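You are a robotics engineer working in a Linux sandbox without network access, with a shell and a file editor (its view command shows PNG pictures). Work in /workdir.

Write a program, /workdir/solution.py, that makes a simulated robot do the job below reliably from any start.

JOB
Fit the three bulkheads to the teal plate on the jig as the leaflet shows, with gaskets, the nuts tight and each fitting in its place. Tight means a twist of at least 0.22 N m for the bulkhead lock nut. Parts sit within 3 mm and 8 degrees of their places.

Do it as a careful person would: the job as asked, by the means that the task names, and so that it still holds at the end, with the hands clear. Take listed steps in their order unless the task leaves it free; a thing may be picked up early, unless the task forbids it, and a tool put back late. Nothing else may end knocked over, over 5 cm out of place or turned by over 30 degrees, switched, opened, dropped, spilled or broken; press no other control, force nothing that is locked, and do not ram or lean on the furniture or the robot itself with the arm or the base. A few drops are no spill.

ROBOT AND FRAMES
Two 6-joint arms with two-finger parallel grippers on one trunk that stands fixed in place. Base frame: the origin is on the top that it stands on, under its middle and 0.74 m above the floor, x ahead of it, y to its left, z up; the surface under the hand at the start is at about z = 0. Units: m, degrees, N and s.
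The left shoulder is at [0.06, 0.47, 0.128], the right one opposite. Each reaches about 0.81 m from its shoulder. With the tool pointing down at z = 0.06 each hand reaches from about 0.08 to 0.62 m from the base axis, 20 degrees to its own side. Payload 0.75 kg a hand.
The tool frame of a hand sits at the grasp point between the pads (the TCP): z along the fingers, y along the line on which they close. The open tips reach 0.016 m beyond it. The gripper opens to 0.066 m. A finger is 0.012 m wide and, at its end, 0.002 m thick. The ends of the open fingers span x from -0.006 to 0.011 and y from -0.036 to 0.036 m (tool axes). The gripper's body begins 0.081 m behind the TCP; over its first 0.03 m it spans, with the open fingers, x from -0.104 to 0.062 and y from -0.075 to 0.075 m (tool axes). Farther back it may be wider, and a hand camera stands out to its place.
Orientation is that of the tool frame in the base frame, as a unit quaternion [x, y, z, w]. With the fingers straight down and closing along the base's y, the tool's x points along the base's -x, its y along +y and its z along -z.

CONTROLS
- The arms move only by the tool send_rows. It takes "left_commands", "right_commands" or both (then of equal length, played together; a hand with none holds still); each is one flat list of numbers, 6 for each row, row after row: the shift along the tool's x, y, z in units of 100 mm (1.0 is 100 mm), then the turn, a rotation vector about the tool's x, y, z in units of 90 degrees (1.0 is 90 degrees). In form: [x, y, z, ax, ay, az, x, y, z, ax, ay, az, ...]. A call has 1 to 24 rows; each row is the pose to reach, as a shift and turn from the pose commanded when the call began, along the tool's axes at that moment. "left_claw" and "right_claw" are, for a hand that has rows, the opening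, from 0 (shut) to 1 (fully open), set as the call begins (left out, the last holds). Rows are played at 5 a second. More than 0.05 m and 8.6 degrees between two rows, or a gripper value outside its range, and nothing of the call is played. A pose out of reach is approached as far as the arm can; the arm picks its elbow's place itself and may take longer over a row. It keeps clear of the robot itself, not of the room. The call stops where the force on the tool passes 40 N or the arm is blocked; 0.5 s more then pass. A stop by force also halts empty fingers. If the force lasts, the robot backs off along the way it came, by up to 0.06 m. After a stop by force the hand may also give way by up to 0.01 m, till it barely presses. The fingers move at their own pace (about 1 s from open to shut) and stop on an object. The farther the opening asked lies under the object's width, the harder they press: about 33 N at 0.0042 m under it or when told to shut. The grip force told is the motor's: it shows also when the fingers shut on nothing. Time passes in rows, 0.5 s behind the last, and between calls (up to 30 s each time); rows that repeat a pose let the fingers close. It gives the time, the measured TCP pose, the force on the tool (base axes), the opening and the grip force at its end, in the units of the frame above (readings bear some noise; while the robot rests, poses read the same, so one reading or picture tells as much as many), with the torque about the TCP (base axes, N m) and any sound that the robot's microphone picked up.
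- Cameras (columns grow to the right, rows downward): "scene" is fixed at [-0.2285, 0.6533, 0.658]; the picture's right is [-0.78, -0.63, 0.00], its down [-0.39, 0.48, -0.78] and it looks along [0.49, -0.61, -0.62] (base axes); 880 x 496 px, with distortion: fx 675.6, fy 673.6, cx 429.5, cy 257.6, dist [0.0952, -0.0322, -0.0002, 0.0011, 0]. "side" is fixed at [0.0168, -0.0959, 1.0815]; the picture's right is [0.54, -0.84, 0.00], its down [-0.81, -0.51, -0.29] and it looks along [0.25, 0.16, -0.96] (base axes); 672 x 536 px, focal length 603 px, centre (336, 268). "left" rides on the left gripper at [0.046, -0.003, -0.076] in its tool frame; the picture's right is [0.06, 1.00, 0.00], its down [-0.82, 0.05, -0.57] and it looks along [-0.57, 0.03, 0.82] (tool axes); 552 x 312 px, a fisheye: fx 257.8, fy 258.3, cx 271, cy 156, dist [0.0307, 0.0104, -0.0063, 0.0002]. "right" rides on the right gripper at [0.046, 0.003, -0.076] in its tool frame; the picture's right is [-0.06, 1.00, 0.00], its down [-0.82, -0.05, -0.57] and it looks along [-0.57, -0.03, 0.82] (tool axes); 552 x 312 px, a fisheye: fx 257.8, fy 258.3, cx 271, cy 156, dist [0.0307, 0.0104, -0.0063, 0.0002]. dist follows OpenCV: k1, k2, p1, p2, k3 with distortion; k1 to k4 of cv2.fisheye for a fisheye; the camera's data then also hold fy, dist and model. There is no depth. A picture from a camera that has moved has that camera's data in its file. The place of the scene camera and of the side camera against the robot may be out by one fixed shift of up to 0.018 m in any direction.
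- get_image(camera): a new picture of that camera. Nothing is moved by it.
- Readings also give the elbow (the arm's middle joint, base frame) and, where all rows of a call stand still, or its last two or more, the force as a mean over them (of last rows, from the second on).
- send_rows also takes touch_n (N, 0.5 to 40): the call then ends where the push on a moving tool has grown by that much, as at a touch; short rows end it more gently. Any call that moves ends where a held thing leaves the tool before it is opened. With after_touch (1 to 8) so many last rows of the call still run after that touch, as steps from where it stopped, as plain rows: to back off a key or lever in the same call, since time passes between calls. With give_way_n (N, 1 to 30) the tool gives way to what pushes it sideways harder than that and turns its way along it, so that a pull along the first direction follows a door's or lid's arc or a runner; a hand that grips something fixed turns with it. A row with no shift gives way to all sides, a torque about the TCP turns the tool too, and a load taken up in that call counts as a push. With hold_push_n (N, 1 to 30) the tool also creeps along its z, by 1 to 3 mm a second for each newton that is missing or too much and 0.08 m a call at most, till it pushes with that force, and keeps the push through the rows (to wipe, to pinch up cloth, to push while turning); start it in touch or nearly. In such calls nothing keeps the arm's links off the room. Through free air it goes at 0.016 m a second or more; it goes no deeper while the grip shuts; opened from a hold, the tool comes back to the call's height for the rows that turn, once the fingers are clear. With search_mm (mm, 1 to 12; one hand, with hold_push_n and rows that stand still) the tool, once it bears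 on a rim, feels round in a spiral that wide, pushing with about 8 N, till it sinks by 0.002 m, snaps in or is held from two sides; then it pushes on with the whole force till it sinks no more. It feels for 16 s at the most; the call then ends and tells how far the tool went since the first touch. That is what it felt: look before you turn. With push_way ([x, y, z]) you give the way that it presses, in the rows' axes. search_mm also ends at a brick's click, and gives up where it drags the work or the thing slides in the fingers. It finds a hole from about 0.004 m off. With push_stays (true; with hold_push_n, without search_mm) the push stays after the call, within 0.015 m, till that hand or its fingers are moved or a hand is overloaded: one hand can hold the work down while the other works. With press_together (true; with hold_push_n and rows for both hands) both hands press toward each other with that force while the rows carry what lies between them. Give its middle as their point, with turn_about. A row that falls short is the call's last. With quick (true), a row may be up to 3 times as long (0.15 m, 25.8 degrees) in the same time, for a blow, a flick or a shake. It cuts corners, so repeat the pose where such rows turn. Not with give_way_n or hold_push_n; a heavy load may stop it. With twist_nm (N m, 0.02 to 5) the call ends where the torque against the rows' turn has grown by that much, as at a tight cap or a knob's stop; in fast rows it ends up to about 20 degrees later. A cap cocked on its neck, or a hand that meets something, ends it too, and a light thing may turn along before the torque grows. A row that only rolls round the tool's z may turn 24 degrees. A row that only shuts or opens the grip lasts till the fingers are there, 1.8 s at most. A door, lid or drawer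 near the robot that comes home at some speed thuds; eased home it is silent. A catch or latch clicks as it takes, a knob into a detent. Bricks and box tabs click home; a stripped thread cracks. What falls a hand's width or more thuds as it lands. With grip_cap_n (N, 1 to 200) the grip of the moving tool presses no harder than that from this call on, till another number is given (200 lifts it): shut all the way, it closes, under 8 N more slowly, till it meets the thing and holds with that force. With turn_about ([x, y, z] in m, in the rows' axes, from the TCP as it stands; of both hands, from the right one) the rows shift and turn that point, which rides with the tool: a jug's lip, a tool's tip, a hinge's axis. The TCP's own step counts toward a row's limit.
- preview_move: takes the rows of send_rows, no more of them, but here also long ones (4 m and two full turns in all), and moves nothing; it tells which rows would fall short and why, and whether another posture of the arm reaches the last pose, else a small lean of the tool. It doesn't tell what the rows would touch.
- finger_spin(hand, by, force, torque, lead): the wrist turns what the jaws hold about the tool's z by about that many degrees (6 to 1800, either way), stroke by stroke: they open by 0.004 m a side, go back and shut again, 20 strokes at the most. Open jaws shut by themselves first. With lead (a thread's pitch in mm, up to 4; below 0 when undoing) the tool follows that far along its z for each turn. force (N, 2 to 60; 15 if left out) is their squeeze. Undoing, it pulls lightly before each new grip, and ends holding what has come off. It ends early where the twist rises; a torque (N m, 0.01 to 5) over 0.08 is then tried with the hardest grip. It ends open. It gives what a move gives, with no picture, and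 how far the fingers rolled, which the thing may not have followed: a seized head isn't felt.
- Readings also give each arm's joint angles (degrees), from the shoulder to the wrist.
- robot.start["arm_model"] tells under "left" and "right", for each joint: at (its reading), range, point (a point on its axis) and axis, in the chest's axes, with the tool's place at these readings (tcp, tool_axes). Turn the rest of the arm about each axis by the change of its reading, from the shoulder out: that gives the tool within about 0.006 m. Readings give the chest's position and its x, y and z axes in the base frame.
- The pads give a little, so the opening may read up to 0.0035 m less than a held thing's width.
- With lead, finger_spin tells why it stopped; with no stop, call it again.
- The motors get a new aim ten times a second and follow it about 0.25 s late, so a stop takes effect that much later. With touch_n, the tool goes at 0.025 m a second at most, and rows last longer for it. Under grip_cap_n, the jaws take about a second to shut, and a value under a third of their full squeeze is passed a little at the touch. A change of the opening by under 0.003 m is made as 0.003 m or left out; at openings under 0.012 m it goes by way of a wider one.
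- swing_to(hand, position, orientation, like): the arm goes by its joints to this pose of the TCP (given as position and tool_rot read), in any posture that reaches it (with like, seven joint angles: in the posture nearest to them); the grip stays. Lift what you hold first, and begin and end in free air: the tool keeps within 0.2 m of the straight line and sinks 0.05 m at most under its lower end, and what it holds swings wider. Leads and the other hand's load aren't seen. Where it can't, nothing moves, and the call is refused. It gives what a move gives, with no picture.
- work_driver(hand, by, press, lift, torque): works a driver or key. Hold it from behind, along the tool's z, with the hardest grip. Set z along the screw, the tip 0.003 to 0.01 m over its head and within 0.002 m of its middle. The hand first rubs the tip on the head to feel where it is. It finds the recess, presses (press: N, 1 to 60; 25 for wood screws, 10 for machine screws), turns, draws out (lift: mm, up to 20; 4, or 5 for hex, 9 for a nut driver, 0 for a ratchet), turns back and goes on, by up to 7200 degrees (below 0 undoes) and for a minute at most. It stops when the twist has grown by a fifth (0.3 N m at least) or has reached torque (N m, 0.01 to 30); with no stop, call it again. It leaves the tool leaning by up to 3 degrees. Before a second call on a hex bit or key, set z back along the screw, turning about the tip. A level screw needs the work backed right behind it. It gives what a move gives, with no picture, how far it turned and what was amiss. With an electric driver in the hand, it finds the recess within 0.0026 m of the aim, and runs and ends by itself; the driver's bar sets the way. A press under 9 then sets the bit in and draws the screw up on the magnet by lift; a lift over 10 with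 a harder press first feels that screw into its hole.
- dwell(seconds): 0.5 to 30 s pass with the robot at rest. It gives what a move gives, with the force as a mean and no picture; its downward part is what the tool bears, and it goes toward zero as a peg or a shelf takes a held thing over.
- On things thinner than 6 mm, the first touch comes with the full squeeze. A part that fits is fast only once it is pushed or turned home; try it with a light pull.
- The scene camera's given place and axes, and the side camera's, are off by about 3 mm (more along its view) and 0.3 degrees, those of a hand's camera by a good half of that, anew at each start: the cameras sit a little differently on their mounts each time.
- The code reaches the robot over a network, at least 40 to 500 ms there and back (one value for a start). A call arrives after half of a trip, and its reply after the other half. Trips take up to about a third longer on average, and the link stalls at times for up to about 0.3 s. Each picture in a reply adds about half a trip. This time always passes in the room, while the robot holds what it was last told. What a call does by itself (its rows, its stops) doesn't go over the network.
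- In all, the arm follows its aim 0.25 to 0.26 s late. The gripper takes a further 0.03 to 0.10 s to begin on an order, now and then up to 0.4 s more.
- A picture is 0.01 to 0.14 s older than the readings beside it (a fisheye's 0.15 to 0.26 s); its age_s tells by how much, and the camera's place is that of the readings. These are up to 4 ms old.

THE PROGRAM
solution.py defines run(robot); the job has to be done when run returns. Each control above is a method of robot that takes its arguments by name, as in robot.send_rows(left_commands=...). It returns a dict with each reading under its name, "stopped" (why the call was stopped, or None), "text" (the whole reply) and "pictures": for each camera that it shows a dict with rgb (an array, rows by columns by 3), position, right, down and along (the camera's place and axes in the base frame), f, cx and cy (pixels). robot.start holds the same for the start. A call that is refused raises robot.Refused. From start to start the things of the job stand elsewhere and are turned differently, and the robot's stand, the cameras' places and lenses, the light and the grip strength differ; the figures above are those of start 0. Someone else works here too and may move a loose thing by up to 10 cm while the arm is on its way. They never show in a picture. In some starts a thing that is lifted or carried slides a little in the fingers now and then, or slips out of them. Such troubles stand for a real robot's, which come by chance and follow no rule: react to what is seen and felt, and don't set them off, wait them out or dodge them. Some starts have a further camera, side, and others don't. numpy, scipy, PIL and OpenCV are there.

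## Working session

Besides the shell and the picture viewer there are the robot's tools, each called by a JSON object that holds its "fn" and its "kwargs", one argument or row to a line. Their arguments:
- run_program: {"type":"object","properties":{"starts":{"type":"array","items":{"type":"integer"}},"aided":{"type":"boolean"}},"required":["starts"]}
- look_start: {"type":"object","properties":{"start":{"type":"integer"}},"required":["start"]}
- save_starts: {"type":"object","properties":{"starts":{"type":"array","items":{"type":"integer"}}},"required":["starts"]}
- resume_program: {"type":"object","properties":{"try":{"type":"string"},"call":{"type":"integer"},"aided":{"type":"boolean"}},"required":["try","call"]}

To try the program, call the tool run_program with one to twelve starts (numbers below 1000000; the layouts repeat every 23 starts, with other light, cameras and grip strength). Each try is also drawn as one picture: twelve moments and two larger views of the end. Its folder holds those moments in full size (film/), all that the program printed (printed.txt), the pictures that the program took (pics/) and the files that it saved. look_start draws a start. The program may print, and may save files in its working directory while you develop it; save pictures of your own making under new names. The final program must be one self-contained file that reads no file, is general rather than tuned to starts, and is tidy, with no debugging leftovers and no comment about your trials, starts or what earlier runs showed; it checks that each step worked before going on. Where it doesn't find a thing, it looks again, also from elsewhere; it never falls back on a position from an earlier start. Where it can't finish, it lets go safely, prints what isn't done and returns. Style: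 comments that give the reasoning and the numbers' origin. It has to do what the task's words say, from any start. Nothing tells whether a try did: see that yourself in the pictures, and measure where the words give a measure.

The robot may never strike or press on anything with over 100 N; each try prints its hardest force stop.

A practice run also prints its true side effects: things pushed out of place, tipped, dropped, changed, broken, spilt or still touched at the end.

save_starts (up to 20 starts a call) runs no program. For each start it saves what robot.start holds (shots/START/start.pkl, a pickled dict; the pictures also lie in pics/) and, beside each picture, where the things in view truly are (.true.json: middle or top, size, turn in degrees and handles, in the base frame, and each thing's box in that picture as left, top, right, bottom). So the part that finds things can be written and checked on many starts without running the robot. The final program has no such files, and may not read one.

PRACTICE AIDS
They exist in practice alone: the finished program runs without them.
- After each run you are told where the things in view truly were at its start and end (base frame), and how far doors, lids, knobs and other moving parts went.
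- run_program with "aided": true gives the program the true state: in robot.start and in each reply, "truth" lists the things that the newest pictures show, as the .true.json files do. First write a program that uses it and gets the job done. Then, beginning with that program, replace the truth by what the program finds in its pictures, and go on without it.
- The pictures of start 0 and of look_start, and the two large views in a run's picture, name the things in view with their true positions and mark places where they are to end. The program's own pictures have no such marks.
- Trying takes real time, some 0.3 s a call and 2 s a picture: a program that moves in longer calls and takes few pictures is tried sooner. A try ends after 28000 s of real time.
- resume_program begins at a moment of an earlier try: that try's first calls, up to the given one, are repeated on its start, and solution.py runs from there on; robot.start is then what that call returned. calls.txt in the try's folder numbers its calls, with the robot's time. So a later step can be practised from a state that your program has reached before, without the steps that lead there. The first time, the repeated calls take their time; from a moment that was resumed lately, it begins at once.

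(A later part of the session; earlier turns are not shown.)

{"fn": "run_program", "kwargs": {
  "starts": [1000,1001,1002,1003,1004,1005,1006,1007,1008,1009,1010,1011],
  "aided": false
}}

```text
start 1000: the program ran to its end; ended at 1962 s after 1003 calls; force stops 1, the hardest at 40 N; side effects: none; picture: runs/039_start1000/film.png
truly, at the start (base frame, m): bulkhead plate middle [0.299, 0.329, 0.024], turned -88.0 degrees; small bulkhead middle [0.402, 0.254, 0.016], turned -87.0 degrees; bulkhead gasket middle [0.313, 0.148, 0.019], turned -93.0 degrees; small bulkhead middle [0.389, 0.167, 0.016], turned -177.0 degrees; bulkhead gasket middle [0.309, 0.078, 0.019], turned -93.0 degrees; small bulkhead middle [0.208, 0.365, 0.016], turned -84.0 degrees; bulkhead gasket middle [0.306, 0.008, 0.019], turned -93.0 degrees; drain valve middle [0.386, -0.066, 0.044], turned -162.0 degrees; overflow pipe middle [0.404, -0.32, 0.048], turned 7.0 degrees; return barb middle [0.26, -0.116, 0.045], turned -13.0 degrees; bulkhead lock nut middle [0.431, -0.187, 0.008], turned -167.0 degrees; bulkhead lock nut middle [0.025, -0.116, 0.008], turned -160.0 degrees; bulkhead lock nut middle [0.172, -0.255, 0.008], turned -110.0 degrees; gasket board middle [0.309, 0.078, 0.009], turned -93.0 degrees; fitting board middle [0.275, -0.206, 0.014], turned -86.0 degrees; plate rest middle [0.299, 0.329, 0.01], turned -88.0 degrees
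truly, at the end (base frame, m): bulkhead plate middle [0.208, 0.05, 0.034], turned -90.0 degrees; small bulkhead middle [0.208, 0.049, 0.034], turned -150.0 degrees; bulkhead gasket middle [0.208, 0.135, 0.028], turned -76.0 degrees; small bulkhead middle [0.208, -0.035, 0.034], turned 149.0 degrees; bulkhead gasket middle [0.209, 0.05, 0.028], turned -73.0 degrees; small bulkhead middle [0.208, 0.135, 0.034], turned -91.0 degrees; bulkhead gasket middle [0.208, -0.036, 0.028], turned -98.0 degrees; drain valve middle [0.2, 0.135, 0.076], turned -93.0 degrees; overflow pipe middle [0.208, 0.049, 0.08], turned 82.0 degrees; return barb middle [0.208, -0.035, 0.069], turned 59.0 degrees; bulkhead lock nut middle [0.208, 0.049, 0.045], turned 144.0 degrees; bulkhead lock nut middle [0.208, 0.135, 0.045], turned 132.0 degrees; bulkhead lock nut middle [0.208, -0.035, 0.045], turned -98.0 degrees; plate rest middle [0.3, 0.329, 0.01], turned -88.0 degrees; fitting board middle [0.275, -0.206, 0.014], turned -86.0 degrees
All parts are fitted.

start 1001: the program ran to its end; ended at 1480 s after 875 calls; force stops 1, the hardest at 40 N; side effects: none; picture: runs/039_start1001/film.png
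truly, at the start (base frame, m): bulkhead plate middle [0.251, 0.131, 0.024], turned -89.0 degrees; small bulkhead middle [0.373, -0.002, 0.016], turned -15.0 degrees; bulkhead gasket middle [0.315, -0.08, 0.019], turned -90.0 degrees; small bulkhead middle [0.401, -0.107, 0.016], turned -127.0 degrees; bulkhead gasket middle [0.315, -0.15, 0.019], turned -90.0 degrees; small bulkhead middle [0.045, 0.141, 0.016], turned 55.0 degrees; bulkhead gasket middle [0.315, -0.22, 0.019], turned -90.0 degrees; drain valve middle [0.392, -0.219, 0.044], turned 8.0 degrees; overflow pipe middle [0.318, -0.29, 0.048], turned -40.0 degrees; return barb middle [0.183, -0.367, 0.037], turned 98.0 degrees; bulkhead lock nut middle [0.347, -0.405, 0.008], turned -100.0 degrees; bulkhead lock nut middle [0.154, -0.613, 0.008], turned 66.0 degrees; bulkhead lock nut middle [0.096, -0.223, 0.008], turned -23.0 degrees; fitting board middle [0.275, -0.43, 0.014], turned -90.0 degrees; gasket board middle [0.315, -0.15, 0.009], turned -90.0 degrees
truly, at the end (base frame, m): bulkhead plate middle [0.208, -0.15, 0.034], turned -89.0 degrees; small bulkhead middle [0.208, -0.15, 0.034], turned 27.0 degrees; bulkhead gasket middle [0.208, -0.065, 0.028], turned -116.0 degrees; small bulkhead middle [0.208, -0.235, 0.034], turned -92.0 degrees; bulkhead gasket middle [0.209, -0.15, 0.028], turned -110.0 degrees; small bulkhead middle [0.208, -0.065, 0.034], turned 87.0 degrees; bulkhead gasket middle [0.208, -0.235, 0.028], turned 57.0 degrees; drain valve middle [0.2, -0.065, 0.076], turned -89.0 degrees; overflow pipe middle [0.208, -0.15, 0.08], turned -9.0 degrees; return barb middle [0.208, -0.234, 0.069], turned 121.0 degrees; bulkhead lock nut middle [0.208, -0.15, 0.045], turned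 -63.0 degrees; bulkhead lock nut middle [0.208, -0.235, 0.045], turned -180.0 degrees; bulkhead lock nut middle [0.208, -0.065, 0.045], turned -31.0 degrees; fitting board middle [0.275, -0.43, 0.014], turned -90.0 degrees; gasket board middle [0.315, -0.151, 0.009], turned -90.0 degrees; plate rest middle [0.251, 0.131, 0.01], turned -89.0 degrees
All parts are fitted.

start 1002: the program ran to its end; ended at 1545 s after 902 calls; force stops 0; side effects: none; picture: runs/039_start1002/film.png
truly, at the start (base frame, m): bulkhead plate middle [0.23, 0.356, 0.024], turned -81.0 degrees; small bulkhead middle [0.389, -0.073, 0.016], turned -115.0 degrees; bulkhead gasket middle [0.306, 0.121, 0.019], turned -88.0 degrees; small bulkhead middle [-0.002, 0.139, 0.016], turned -94.0 degrees; bulkhead gasket middle [0.308, 0.051, 0.019], turned -88.0 degrees; small bulkhead middle [0.408, 0.177, 0.016], turned -90.0 degrees; bulkhead gasket middle [0.311, -0.019, 0.019], turned -88.0 degrees; drain valve middle [0.299, -0.108, 0.052], turned 150.0 degrees; overflow pipe middle [0.133, -0.111, 0.048], turned -133.0 degrees; return barb middle [0.406, -0.16, 0.037], turned -119.0 degrees; bulkhead lock nut middle [0.116, -0.298, 0.008], turned -133.0 degrees; bulkhead lock nut middle [0.213, -0.441, 0.008], turned 112.0 degrees; bulkhead lock nut middle [0.007, -0.131, 0.008], turned -91.0 degrees; fitting board middle [0.301, -0.201, 0.014], turned -95.0 degrees; gasket board middle [0.308, 0.051, 0.009], turned -88.0 degrees; plate rest middle [0.23, 0.356, 0.01], turned -81.0 degrees
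truly, at the end (base frame, m): bulkhead plate middle [0.209, 0.05, 0.034], turned -90.0 degrees; bulkhead gasket middle [0.207, 0.135, 0.028], turned -69.0 degrees; small bulkhead middle [0.208, 0.051, 0.034], turned -30.0 degrees; bulkhead gasket middle [0.208, 0.051, 0.028], turned -72.0 degrees; small bulkhead middle [0.208, 0.135, 0.034], turned -93.0 degrees; bulkhead gasket middle [0.208, -0.036, 0.028], turned 92.0 degrees; drain valve middle [0.2, 0.136, 0.076], turned -93.0 degrees; overflow pipe middle [0.208, 0.051, 0.08], turned -142.0 degrees; return barb middle [0.208, -0.035, 0.069], turned -105.0 degrees; bulkhead lock nut middle [0.208, 0.051, 0.045], turned -64.0 degrees; bulkhead lock nut middle [0.208, -0.035, 0.045], turned 166.0 degrees; bulkhead lock nut middle [0.208, 0.135, 0.045], turned 128.0 degrees; plate rest middle [0.23, 0.356, 0.01], turned -81.0 degrees; fitting board middle [0.301, -0.201, 0.014], turned -95.0 degrees
All parts are fitted.

start 1003: the program ran to its end; ended at 1325 s after 749 calls; force stops 0; side effects: none; picture: runs/039_start1003/film.png
truly, at the start (base frame, m): bulkhead plate middle [0.318, 0.379, 0.024], turned -82.0 degrees; small bulkhead middle [0.225, 0.315, 0.016], turned 155.0 degrees; bulkhead gasket middle [0.323, 0.178, 0.019], turned -89.0 degrees; small bulkhead middle [0.439, 0.228, 0.016], turned 127.0 degrees; bulkhead gasket middle [0.323, 0.108, 0.019], turned -89.0 degrees; small bulkhead middle [0.017, 0.254, 0.016], turned 13.0 degrees; bulkhead gasket middle [0.324, 0.038, 0.019], turned -89.0 degrees; drain valve middle [0.335, -0.061, 0.044], turned -74.0 degrees; overflow pipe middle [0.093, -0.277, 0.048], turned -107.0 degrees; return barb middle [0.119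, -0.167, 0.037], turned -61.0 degrees; bulkhead lock nut middle [0.124, 0.034, 0.008], turned -144.0 degrees; bulkhead lock nut middle [0.348, -0.222, 0.008], turned -1.0 degrees; bulkhead lock nut middle [0.199, -0.242, 0.008], turned 4.0 degrees; gasket board middle [0.323, 0.108, 0.009], turned -89.0 degrees; bulkhead leaflet middle [0.564, -0.082, 0.133], turned -84.0 degrees; plate rest middle [0.318, 0.379, 0.01], turned -82.0 degrees
truly, at the end (base frame, m): bulkhead plate middle [0.209, 0.05, 0.034], turned -90.0 degrees; small bulkhead middle [0.208, 0.135, 0.034], turned 147.0 degrees; bulkhead gasket middle [0.208, 0.136, 0.028], turned -74.0 degrees; small bulkhead middle [0.208, -0.035, 0.034], turned 87.0 degrees; bulkhead gasket middle [0.208, 0.05, 0.028], turned -75.0 degrees; small bulkhead middle [0.208, 0.05, 0.034], turned 27.0 degrees; bulkhead gasket middle [0.208, -0.035, 0.028], turned -135.0 degrees; drain valve middle [0.2, 0.135, 0.076], turned -86.0 degrees; overflow pipe middle [0.208, 0.051, 0.08], turned -95.0 degrees; return barb middle [0.209, -0.035, 0.069], turned -45.0 degrees; bulkhead lock nut middle [0.208, 0.135, 0.045], turned 162.0 degrees; bulkhead lock nut middle [0.208, 0.05, 0.045], turned -24.0 degrees; bulkhead lock nut middle [0.208, -0.035, 0.045], turned 17.0 degrees; plate rest middle [0.318, 0.379, 0.01], turned -82.0 degrees; fitting board middle [0.275, -0.23, 0.014], turned -90.0 degrees
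All parts are fitted.

start 1004: the program ran to its end; ended at 1461 s after 765 calls; force stops 0; side effects: none; picture: runs/039_start1004/film.png
truly, at the start (base frame, m): bulkhead plate middle [0.255, 0.247, 0.024], turned -89.0 degrees; small bulkhead middle [0.482, 0.185, 0.016], turned 123.0 degrees; bulkhead gasket middle [0.311, 0.046, 0.019], turned -93.0 degrees; small bulkhead middle [0.11, 0.226, 0.016], turned -90.0 degrees; bulkhead gasket middle [0.308, -0.024, 0.019], turned -93.0 degrees; small bulkhead middle [0.132, 0.117, 0.016], turned -174.0 degrees; bulkhead gasket middle [0.305, -0.094, 0.019], turned -93.0 degrees; drain valve middle [0.133, -0.184, 0.044], turned -103.0 degrees; overflow pipe middle [0.384, -0.273, 0.012], turned -114.0 degrees; return barb middle [0.421, 0.016, 0.037], turned 41.0 degrees; bulkhead lock nut middle [0.453, -0.438, 0.008], turned -61.0 degrees; bulkhead lock nut middle [0.414, -0.169, 0.008], turned 82.0 degrees; bulkhead lock nut middle [0.157, -0.347, 0.008], turned -109.0 degrees; plate rest middle [0.255, 0.247, 0.01], turned -89.0 degrees; gasket board middle [0.308, -0.024, 0.009], turned -93.0 degrees; fitting board middle [0.299, -0.293, 0.014], turned -103.0 degrees
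truly, at the end (base frame, m): bulkhead plate middle [0.209, -0.051, 0.034], turned -90.0 degrees; small bulkhead middle [0.208, -0.05, 0.034], turned 147.0 degrees; bulkhead gasket middle [0.208, 0.036, 0.028], turned -89.0 degrees; small bulkhead middle [0.208, 0.035, 0.034], turned -93.0 degrees; bulkhead gasket middle [0.208, -0.05, 0.028], turned -114.0 degrees; small bulkhead middle [0.208, -0.135, 0.034], turned -93.0 degrees; bulkhead gasket middle [0.207, -0.135, 0.028], turned -112.0 degrees; drain valve middle [0.2, 0.034, 0.076], turned -90.0 degrees; overflow pipe middle [0.208, -0.05, 0.08], turned -37.0 degrees; return barb middle [0.208, -0.135, 0.069], turned 60.0 degrees; bulkhead lock nut middle [0.208, -0.135, 0.045], turned -9.0 degrees; bulkhead lock nut middle [0.208, 0.035, 0.045], turned 103.0 degrees; bulkhead lock nut middle [0.208, -0.05, 0.045], turned -102.0 degrees; fitting board middle [0.299, -0.293, 0.014], turned -103.0 degrees; plate rest middle [0.255, 0.247, 0.01], turned -89.0 degrees
All parts are fitted.

start 1005: the program ran to its end; ended at 1494 s after 796 calls; force stops 0; side effects: none; picture: runs/039_start1005/film.png
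truly, at the start (base frame, m): bulkhead plate middle [0.313, 0.214, 0.024], turned -68.0 degrees; small bulkhead middle [0.115, 0.087, 0.016], turned 72.0 degrees; bulkhead gasket middle [0.312, 0.014, 0.019], turned -91.0 degrees; small bulkhead middle [0.118, 0.234, 0.016], turned -104.0 degrees; bulkhead gasket middle [0.311, -0.056, 0.019], turned -91.0 degrees; small bulkhead middle [0.083, 0.306, 0.016], turned 94.0 degrees; bulkhead gasket middle [0.311, -0.126, 0.019], turned -91.0 degrees; drain valve middle [0.368, -0.213, 0.044], turned 67.0 degrees; overflow pipe middle [0.075, -0.163, 0.048], turned 33.0 degrees; return barb middle [0.196, -0.408, 0.037], turned -177.0 degrees; bulkhead lock nut middle [0.027, -0.238, 0.008], turned 146.0 degrees; bulkhead lock nut middle [0.134, -0.015, 0.008], turned -103.0 degrees; bulkhead lock nut middle [0.247, -0.526, 0.008], turned -18.0 degrees; gasket board middle [0.311, -0.056, 0.009], turned -91.0 degrees; fitting board middle [0.275, -0.33, 0.014], turned -90.0 degrees; bulkhead leaflet middle [0.558, -0.069, 0.133], turned -90.0 degrees
truly, at the end (base frame, m): bulkhead plate middle [0.209, -0.05, 0.034], turned 90.0 degrees; small bulkhead middle [0.208, -0.135, 0.034], turned 27.0 degrees; bulkhead gasket middle [0.208, 0.036, 0.028], turned -88.0 degrees; small bulkhead middle [0.208, -0.05, 0.034], turned 147.0 degrees; bulkhead gasket middle [0.208, -0.05, 0.028], turned -112.0 degrees; small bulkhead middle [0.208, 0.035, 0.034], turned 87.0 degrees; bulkhead gasket middle [0.208, -0.136, 0.028], turned -110.0 degrees; drain valve middle [0.2, 0.035, 0.076], turned -89.0 degrees; overflow pipe middle [0.208, -0.05, 0.08], turned 7.0 degrees; return barb middle [0.208, -0.135, 0.069], turned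 -148.0 degrees; bulkhead lock nut middle [0.208, -0.05, 0.045], turned -162.0 degrees; bulkhead lock nut middle [0.208, 0.035, 0.045], turned 174.0 degrees; bulkhead lock nut middle [0.208, -0.135, 0.045], turned 42.0 degrees; fitting board middle [0.275, -0.33, 0.014], turned -90.0 degrees; plate rest middle [0.313, 0.214, 0.01], turned -68.0 degrees
All parts are fitted.

start 1006: the program ran to its end; ended at 1695 s after 956 calls; force stops 0; side effects: none; picture: runs/039_start1006/film.png
truly, at the start (base frame, m): bulkhead plate middle [0.292, 0.302, 0.024], turned -82.0 degrees; small bulkhead middle [0.389, 0.22, 0.016], turned 49.0 degrees; bulkhead gasket middle [0.307, 0.096, 0.019], turned -92.0 degrees; small bulkhead middle [0.094, 0.129, 0.016], turned -122.0 degrees; bulkhead gasket middle [0.304, 0.026, 0.019], turned -92.0 degrees; small bulkhead middle [0.143, 0.324, 0.016], turned -105.0 degrees; bulkhead gasket middle [0.302, -0.044, 0.019], turned -92.0 degrees; drain valve middle [0.078, -0.251, 0.044], turned 110.0 degrees; overflow pipe middle [0.246, -0.25, 0.056], turned -106.0 degrees; return barb middle [0.391, 0.061, 0.037], turned 6.0 degrees; bulkhead lock nut middle [0.127, -0.123, 0.008], turned 146.0 degrees; bulkhead lock nut middle [0.145, -0.349, 0.008], turned -38.0 degrees; bulkhead lock nut middle [0.34, -0.176, 0.008], turned 65.0 degrees; gasket board middle [0.304, 0.026, 0.009], turned -92.0 degrees; fitting board middle [0.24, -0.211, 0.014], turned -85.0 degrees; plate rest middle [0.292, 0.302, 0.01], turned -82.0 degrees
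truly, at the end (base frame, m): bulkhead plate middle [0.208, 0.05, 0.034], turned -90.0 degrees; small bulkhead middle [0.208, 0.05, 0.034], turned 28.0 degrees; bulkhead gasket middle [0.208, 0.135, 0.028], turned -69.0 degrees; small bulkhead middle [0.208, -0.035, 0.034], turned -93.0 degrees; bulkhead gasket middle [0.208, 0.05, 0.028], turned -77.0 degrees; small bulkhead middle [0.208, 0.136, 0.034], turned -90.0 degrees; bulkhead gasket middle [0.208, -0.036, 0.028], turned -97.0 degrees; drain valve middle [0.2, 0.135, 0.076], turned -89.0 degrees; overflow pipe middle [0.208, 0.05, 0.08], turned -63.0 degrees; return barb middle [0.208, -0.035, 0.069], turned -75.0 degrees; bulkhead lock nut middle [0.208, 0.136, 0.045], turned 67.0 degrees; bulkhead lock nut middle [0.208, -0.035, 0.045], turned -16.0 degrees; bulkhead lock nut middle [0.208, 0.05, 0.045], turned 0.0 degrees; plate rest middle [0.292, 0.302, 0.01], turned -82.0 degrees; fitting board middle [0.24, -0.211, 0.014], turned -85.0 degrees
All parts are fitted.

start 1007: the program ran to its end; ended at 1721 s after 857 calls; force stops 0; side effects: none; picture: runs/039_start1007/film.png
truly, at the start (base frame, m): bulkhead plate middle [0.263, 0.288, 0.024], turned -94.0 degrees; small bulkhead middle [0.176, 0.264, 0.016], turned 73.0 degrees; bulkhead gasket middle [0.391, 0.007, 0.019], turned -115.0 degrees; small bulkhead middle [0.058, 0.085, 0.016], turned -164.0 degrees; bulkhead gasket middle [0.362, -0.056, 0.019], turned -115.0 degrees; small bulkhead middle [0.386, 0.263, 0.016], turned -180.0 degrees; bulkhead gasket middle [0.332, -0.12, 0.019], turned -115.0 degrees; drain valve middle [0.349, -0.508, 0.044], turned -90.0 degrees; overflow pipe middle [0.067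, -0.086, 0.048], turned 145.0 degrees; return barb middle [0.002, -0.18, 0.037], turned -44.0 degrees; bulkhead lock nut middle [0.379, -0.436, 0.008], turned -119.0 degrees; bulkhead lock nut middle [0.184, -0.326, 0.008], turned 77.0 degrees; bulkhead lock nut middle [0.2, -0.453, 0.008], turned 92.0 degrees; gasket board middle [0.362, -0.056, 0.009], turned -115.0 degrees; bulkhead leaflet middle [0.558, -0.107, 0.133], turned -89.0 degrees; fitting board middle [0.275, -0.33, 0.014], turned -90.0 degrees
truly, at the end (base frame, m): bulkhead plate middle [0.209, -0.05, 0.034], turned -90.0 degrees; small bulkhead middle [0.208, 0.035, 0.034], turned 87.0 degrees; bulkhead gasket middle [0.207, 0.035, 0.028], turned -93.0 degrees; small bulkhead middle [0.208, -0.135, 0.034], turned -91.0 degrees; bulkhead gasket middle [0.208, -0.05, 0.028], turned -122.0 degrees; small bulkhead middle [0.208, -0.05, 0.034], turned -33.0 degrees; bulkhead gasket middle [0.208, -0.135, 0.028], turned -108.0 degrees; drain valve middle [0.2, 0.034, 0.076], turned -86.0 degrees; overflow pipe middle [0.208, -0.05, 0.08], turned 132.0 degrees; return barb middle [0.208, -0.134, 0.069], turned -89.0 degrees; bulkhead lock nut middle [0.208, -0.05, 0.045], turned 42.0 degrees; bulkhead lock nut middle [0.208, 0.035, 0.045], turned 99.0 degrees; bulkhead lock nut middle [0.208, -0.135, 0.045], turned 132.0 degrees; fitting board middle [0.275, -0.33, 0.014], turned -90.0 degrees; plate rest middle [0.263, 0.288, 0.01], turned -94.0 degrees
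All parts are fitted.

start 1008: the program ran to its end; ended at 1652 s after 917 calls; force stops 1, the hardest at 40 N; side effects: none; picture: runs/039_start1008/film.png
truly, at the start (base frame, m): bulkhead plate middle [0.384, 0.34, 0.024], turned -79.0 degrees; small bulkhead middle [0.213, 0.4, 0.016], turned 76.0 degrees; bulkhead gasket middle [0.365, 0.148, 0.019], turned -99.0 degrees; small bulkhead middle [0.102, 0.127, 0.016], turned -28.0 degrees; bulkhead gasket middle [0.353, 0.079, 0.019], turned -99.0 degrees; small bulkhead middle [0.225, 0.3, 0.016], turned 57.0 degrees; bulkhead gasket middle [0.342, 0.01, 0.019], turned -99.0 degrees; drain valve middle [0.196, -0.274, 0.044], turned -126.0 degrees; overflow pipe middle [0.283, -0.065, 0.048], turned 140.0 degrees; return barb middle [0.137, 0.01, 0.037], turned 127.0 degrees; bulkhead lock nut middle [0.058, -0.079, 0.008], turned 85.0 degrees; bulkhead lock nut middle [0.421, -0.075, 0.008], turned -101.0 degrees; bulkhead lock nut middle [0.057, -0.317, 0.008], turned -52.0 degrees; plate rest middle [0.384, 0.34, 0.01], turned -79.0 degrees; gasket board middle [0.353, 0.079, 0.009], turned -99.0 degrees; fitting board middle [0.275, -0.23, 0.014], turned -90.0 degrees
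truly, at the end (base frame, m): bulkhead plate middle [0.209, 0.05, 0.034], turned 90.0 degrees; small bulkhead middle [0.208, 0.135, 0.034], turned 27.0 degrees; bulkhead gasket middle [0.207, 0.135, 0.028], turned -81.0 degrees; small bulkhead middle [0.208, -0.035, 0.034], turned 27.0 degrees; bulkhead gasket middle [0.208, 0.05, 0.028], turned -80.0 degrees; small bulkhead middle [0.208, 0.05, 0.034], turned 28.0 degrees; bulkhead gasket middle [0.208, -0.036, 0.028], turned -174.0 degrees; drain valve middle [0.2, 0.135, 0.076], turned -90.0 degrees; overflow pipe middle [0.208, 0.05, 0.08], turned 175.0 degrees; return barb middle [0.209, -0.035, 0.069], turned 136.0 degrees; bulkhead lock nut middle [0.208, 0.05, 0.045], turned -103.0 degrees; bulkhead lock nut middle [0.208, 0.135, 0.045], turned 157.0 degrees; bulkhead lock nut middle [0.208, -0.035, 0.045], turned -47.0 degrees; plate rest middle [0.384, 0.34, 0.01], turned -79.0 degrees; fitting board middle [0.275, -0.23, 0.014], turned -90.0 degrees
All parts are fitted.

start 1009: the program ran to its end; ended at 1470 s after 864 calls; force stops 0; side effects: none; picture: runs/039_start1009/film.png
truly, at the start (base frame, m): bulkhead plate middle [0.315, 0.229, 0.024], turned -57.0 degrees; small bulkhead middle [0.096, -0.06, 0.016], turned -93.0 degrees; bulkhead gasket middle [0.301, 0.031, 0.019], turned -87.0 degrees; small bulkhead middle [0.39, -0.016, 0.016], turned -114.0 degrees; bulkhead gasket middle [0.304, -0.038, 0.019], turned -87.0 degrees; small bulkhead middle [0.174, 0.33, 0.016], turned -65.0 degrees; bulkhead gasket middle [0.308, -0.108, 0.019], turned -87.0 degrees; drain valve middle [0.154, -0.25, 0.044], turned 2.0 degrees; overflow pipe middle [0.206,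 -0.27, 0.048], turned 175.0 degrees; return barb middle [0.334, -0.489, 0.037], turned 71.0 degrees; bulkhead lock nut middle [0.374, -0.204, 0.008], turned 159.0 degrees; bulkhead lock nut middle [0.382, -0.332, 0.008], turned 178.0 degrees; bulkhead lock nut middle [0.186, -0.534, 0.008], turned 9.0 degrees; fitting board middle [0.275, -0.33, 0.014], turned -90.0 degrees; plate rest middle [0.315, 0.229, 0.01], turned -57.0 degrees
truly, at the end (base frame, m): bulkhead plate middle [0.208, -0.05, 0.034], turned -90.0 degrees; small bulkhead middle [0.208, -0.135, 0.034], turned -93.0 degrees; bulkhead gasket middle [0.207, 0.035, 0.028], turned -92.0 degrees; small bulkhead middle [0.208, -0.05, 0.034], turned -91.0 degrees; bulkhead gasket middle [0.208, -0.05, 0.028], turned -111.0 degrees; small bulkhead middle [0.208, 0.035, 0.034], turned -93.0 degrees; bulkhead gasket middle [0.208, -0.135, 0.028], turned -108.0 degrees; drain valve middle [0.2, 0.035, 0.076], turned -91.0 degrees; overflow pipe middle [0.208, -0.05, 0.08], turned -126.0 degrees; return barb middle [0.208, -0.135, 0.069], turned 120.0 degrees; bulkhead lock nut middle [0.208, 0.035, 0.045], turned 166.0 degrees; bulkhead lock nut middle [0.208, -0.05, 0.045], turned -149.0 degrees; bulkhead lock nut middle [0.208, -0.135, 0.045], turned 17.0 degrees; fitting board middle [0.275, -0.33, 0.014], turned -90.0 degrees; plate rest middle [0.315, 0.229, 0.01], turned -57.0 degrees
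All parts are fitted.

start 1010: the program ran to its end; ended at 2291 s after 1159 calls; force stops 3, the hardest at 40 N; side effects: none; picture: runs/039_start1010/film.png
truly, at the start (base frame, m): bulkhead plate middle [0.274, 0.466, 0.024], turned -87.0 degrees; small bulkhead middle [0.052, 0.099, 0.016], turned 79.0 degrees; bulkhead gasket middle [0.306, 0.246, 0.019], turned -88.0 degrees; small bulkhead middle [0.365, 0.327, 0.016], turned 0.0 degrees; bulkhead gasket middle [0.308, 0.176, 0.019], turned -88.0 degrees; small bulkhead middle [0.06, 0.337, 0.016], turned 179.0 degrees; bulkhead gasket middle [0.31, 0.106, 0.019], turned -88.0 degrees; drain valve middle [0.303, 0.024, 0.044], turned -68.0 degrees; overflow pipe middle [0.342, -0.078, 0.048], turned 81.0 degrees; return barb middle [0.173, -0.299, 0.037], turned -50.0 degrees; bulkhead lock nut middle [0.408, -0.241, 0.008], turned -4.0 degrees; bulkhead lock nut middle [0.408, 0.069, 0.008], turned -109.0 degrees; bulkhead lock nut middle [0.115, -0.136, 0.008], turned 151.0 degrees; fitting board middle [0.275, -0.13, 0.014], turned -90.0 degrees; gasket board middle [0.308, 0.176, 0.009], turned -88.0 degrees; plate rest middle [0.274, 0.466, 0.01], turned -87.0 degrees
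truly, at the end (base frame, m): bulkhead plate middle [0.208, 0.15, 0.034], turned -90.0 degrees; small bulkhead middle [0.208, 0.064, 0.034], turned -30.0 degrees; bulkhead gasket middle [0.208, 0.234, 0.028], turned -59.0 degrees; small bulkhead middle [0.208, 0.15, 0.034], turned -31.0 degrees; bulkhead gasket middle [0.208, 0.15, 0.028], turned -75.0 degrees; small bulkhead middle [0.209, 0.235, 0.034], turned -150.0 degrees; bulkhead gasket middle [0.208, 0.064, 0.028], turned -77.0 degrees; drain valve middle [0.201, 0.235, 0.076], turned -94.0 degrees; overflow pipe middle [0.208, 0.15, 0.08], turned 141.0 degrees; return barb middle [0.208, 0.065, 0.069], turned -15.0 degrees; bulkhead lock nut middle [0.208, 0.064, 0.045], turned -61.0 degrees; bulkhead lock nut middle [0.209, 0.235, 0.045], turned -112.0 degrees; bulkhead lock nut middle [0.208, 0.15, 0.045], turned 85.0 degrees; plate rest middle [0.274, 0.466, 0.01], turned -87.0 degrees; gasket board middle [0.308, 0.176, 0.009], turned -88.0 degrees; fitting board middle [0.275, -0.13, 0.014], turned -90.0 degrees
All parts are fitted.

start 1011: the program ran to its end; ended at 1769 s after 946 calls; force stops 0; side effects: none; picture: runs/039_start1011/film.png
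truly, at the start (base frame, m): bulkhead plate middle [0.295, 0.372, 0.024], turned -90.0 degrees; small bulkhead middle [0.026, 0.174, 0.016], turned -61.0 degrees; bulkhead gasket middle [0.299, 0.188, 0.019], turned -89.0 degrees; small bulkhead middle [0.178, 0.3, 0.016], turned -49.0 degrees; bulkhead gasket middle [0.301, 0.118, 0.019], turned -89.0 degrees; small bulkhead middle [0.187, 0.38, 0.016], turned -98.0 degrees; bulkhead gasket middle [0.303, 0.048, 0.019], turned -89.0 degrees; drain valve middle [0.25, -0.252, 0.052], turned 31.0 degrees; overflow pipe middle [0.088, 0.001, 0.048], turned 179.0 degrees; return barb middle [0.381, 0.01, 0.037], turned -57.0 degrees; bulkhead lock nut middle [0.031, -0.211, 0.008], turned -142.0 degrees; bulkhead lock nut middle [0.351, -0.3, 0.008], turned 15.0 degrees; bulkhead lock nut middle [0.072, -0.319, 0.008], turned -78.0 degrees; gasket board middle [0.301, 0.118, 0.009], turned -89.0 degrees; bulkhead leaflet middle [0.548, 0.081, 0.133], turned -85.0 degrees; fitting board middle [0.263, -0.248, 0.014], turned -85.0 degrees
truly, at the end (base frame, m): bulkhead plate middle [0.209, 0.05, 0.034], turned -90.0 degrees; small bulkhead middle [0.208, -0.035, 0.034], turned -33.0 degrees; bulkhead gasket middle [0.208, 0.135, 0.028], turned -78.0 degrees; small bulkhead middle [0.208, 0.05, 0.034], turned -92.0 degrees; bulkhead gasket middle [0.208, 0.05, 0.028], turned -76.0 degrees; small bulkhead middle [0.208, 0.135, 0.034], turned -153.0 degrees; bulkhead gasket middle [0.208, -0.035, 0.028], turned -123.0 degrees; drain valve middle [0.2, 0.136, 0.076], turned -93.0 degrees; overflow pipe middle [0.208, 0.049, 0.08], turned 148.0 degrees; return barb middle [0.208, -0.035, 0.069], turned 109.0 degrees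; bulkhead lock nut middle [0.208, 0.135, 0.045], turned 41.0 degrees; bulkhead lock nut middle [0.208, 0.05, 0.045], turned 53.0 degrees; bulkhead lock nut middle [0.208, -0.035, 0.045], turned -103.0 degrees; plate rest middle [0.296, 0.372, 0.01], turned -90.0 degrees; fitting board middle [0.263, -0.248, 0.014], turned -85.0 degrees
All parts are fitted.
```

```bash
cd /workdir && cp solution.py final_v1.py && cp -r src src_v1 && for d in runs/039*; do echo $d $(wc -l < $d/calls.txt) $(ls $d/pics/*.png | wc -l) $(cat $d/printed.txt); done; ls runs/039_start1010/film
```

```text
runs/039_start1000 1003 136 All parts are fitted.
runs/039_start1001 875 135 All parts are fitted.
runs/039_start1002 902 152 All parts are fitted.
runs/039_start1003 749 133 All parts are fitted.
runs/039_start1004 765 122 All parts are fitted.
runs/039_start1005 796 159 All parts are fitted.
runs/039_start1006 956 137 All parts are fitted.
runs/039_start1007 857 142 All parts are fitted.
runs/039_start1008 917 165 All parts are fitted.
runs/039_start1009 864 145 All parts are fitted.
runs/039_start1010 1159 155 All parts are fitted.
runs/039_start1011 946 140 All parts are fitted.
00_0s.png
01_55s.png
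02_135s.png
03_227s.png
04_357s.png
05_547s.png
06_749s.png
07_980s.png
08_1224s.png
09_1512s.png
10_1875s.png
11_2291s.png
```

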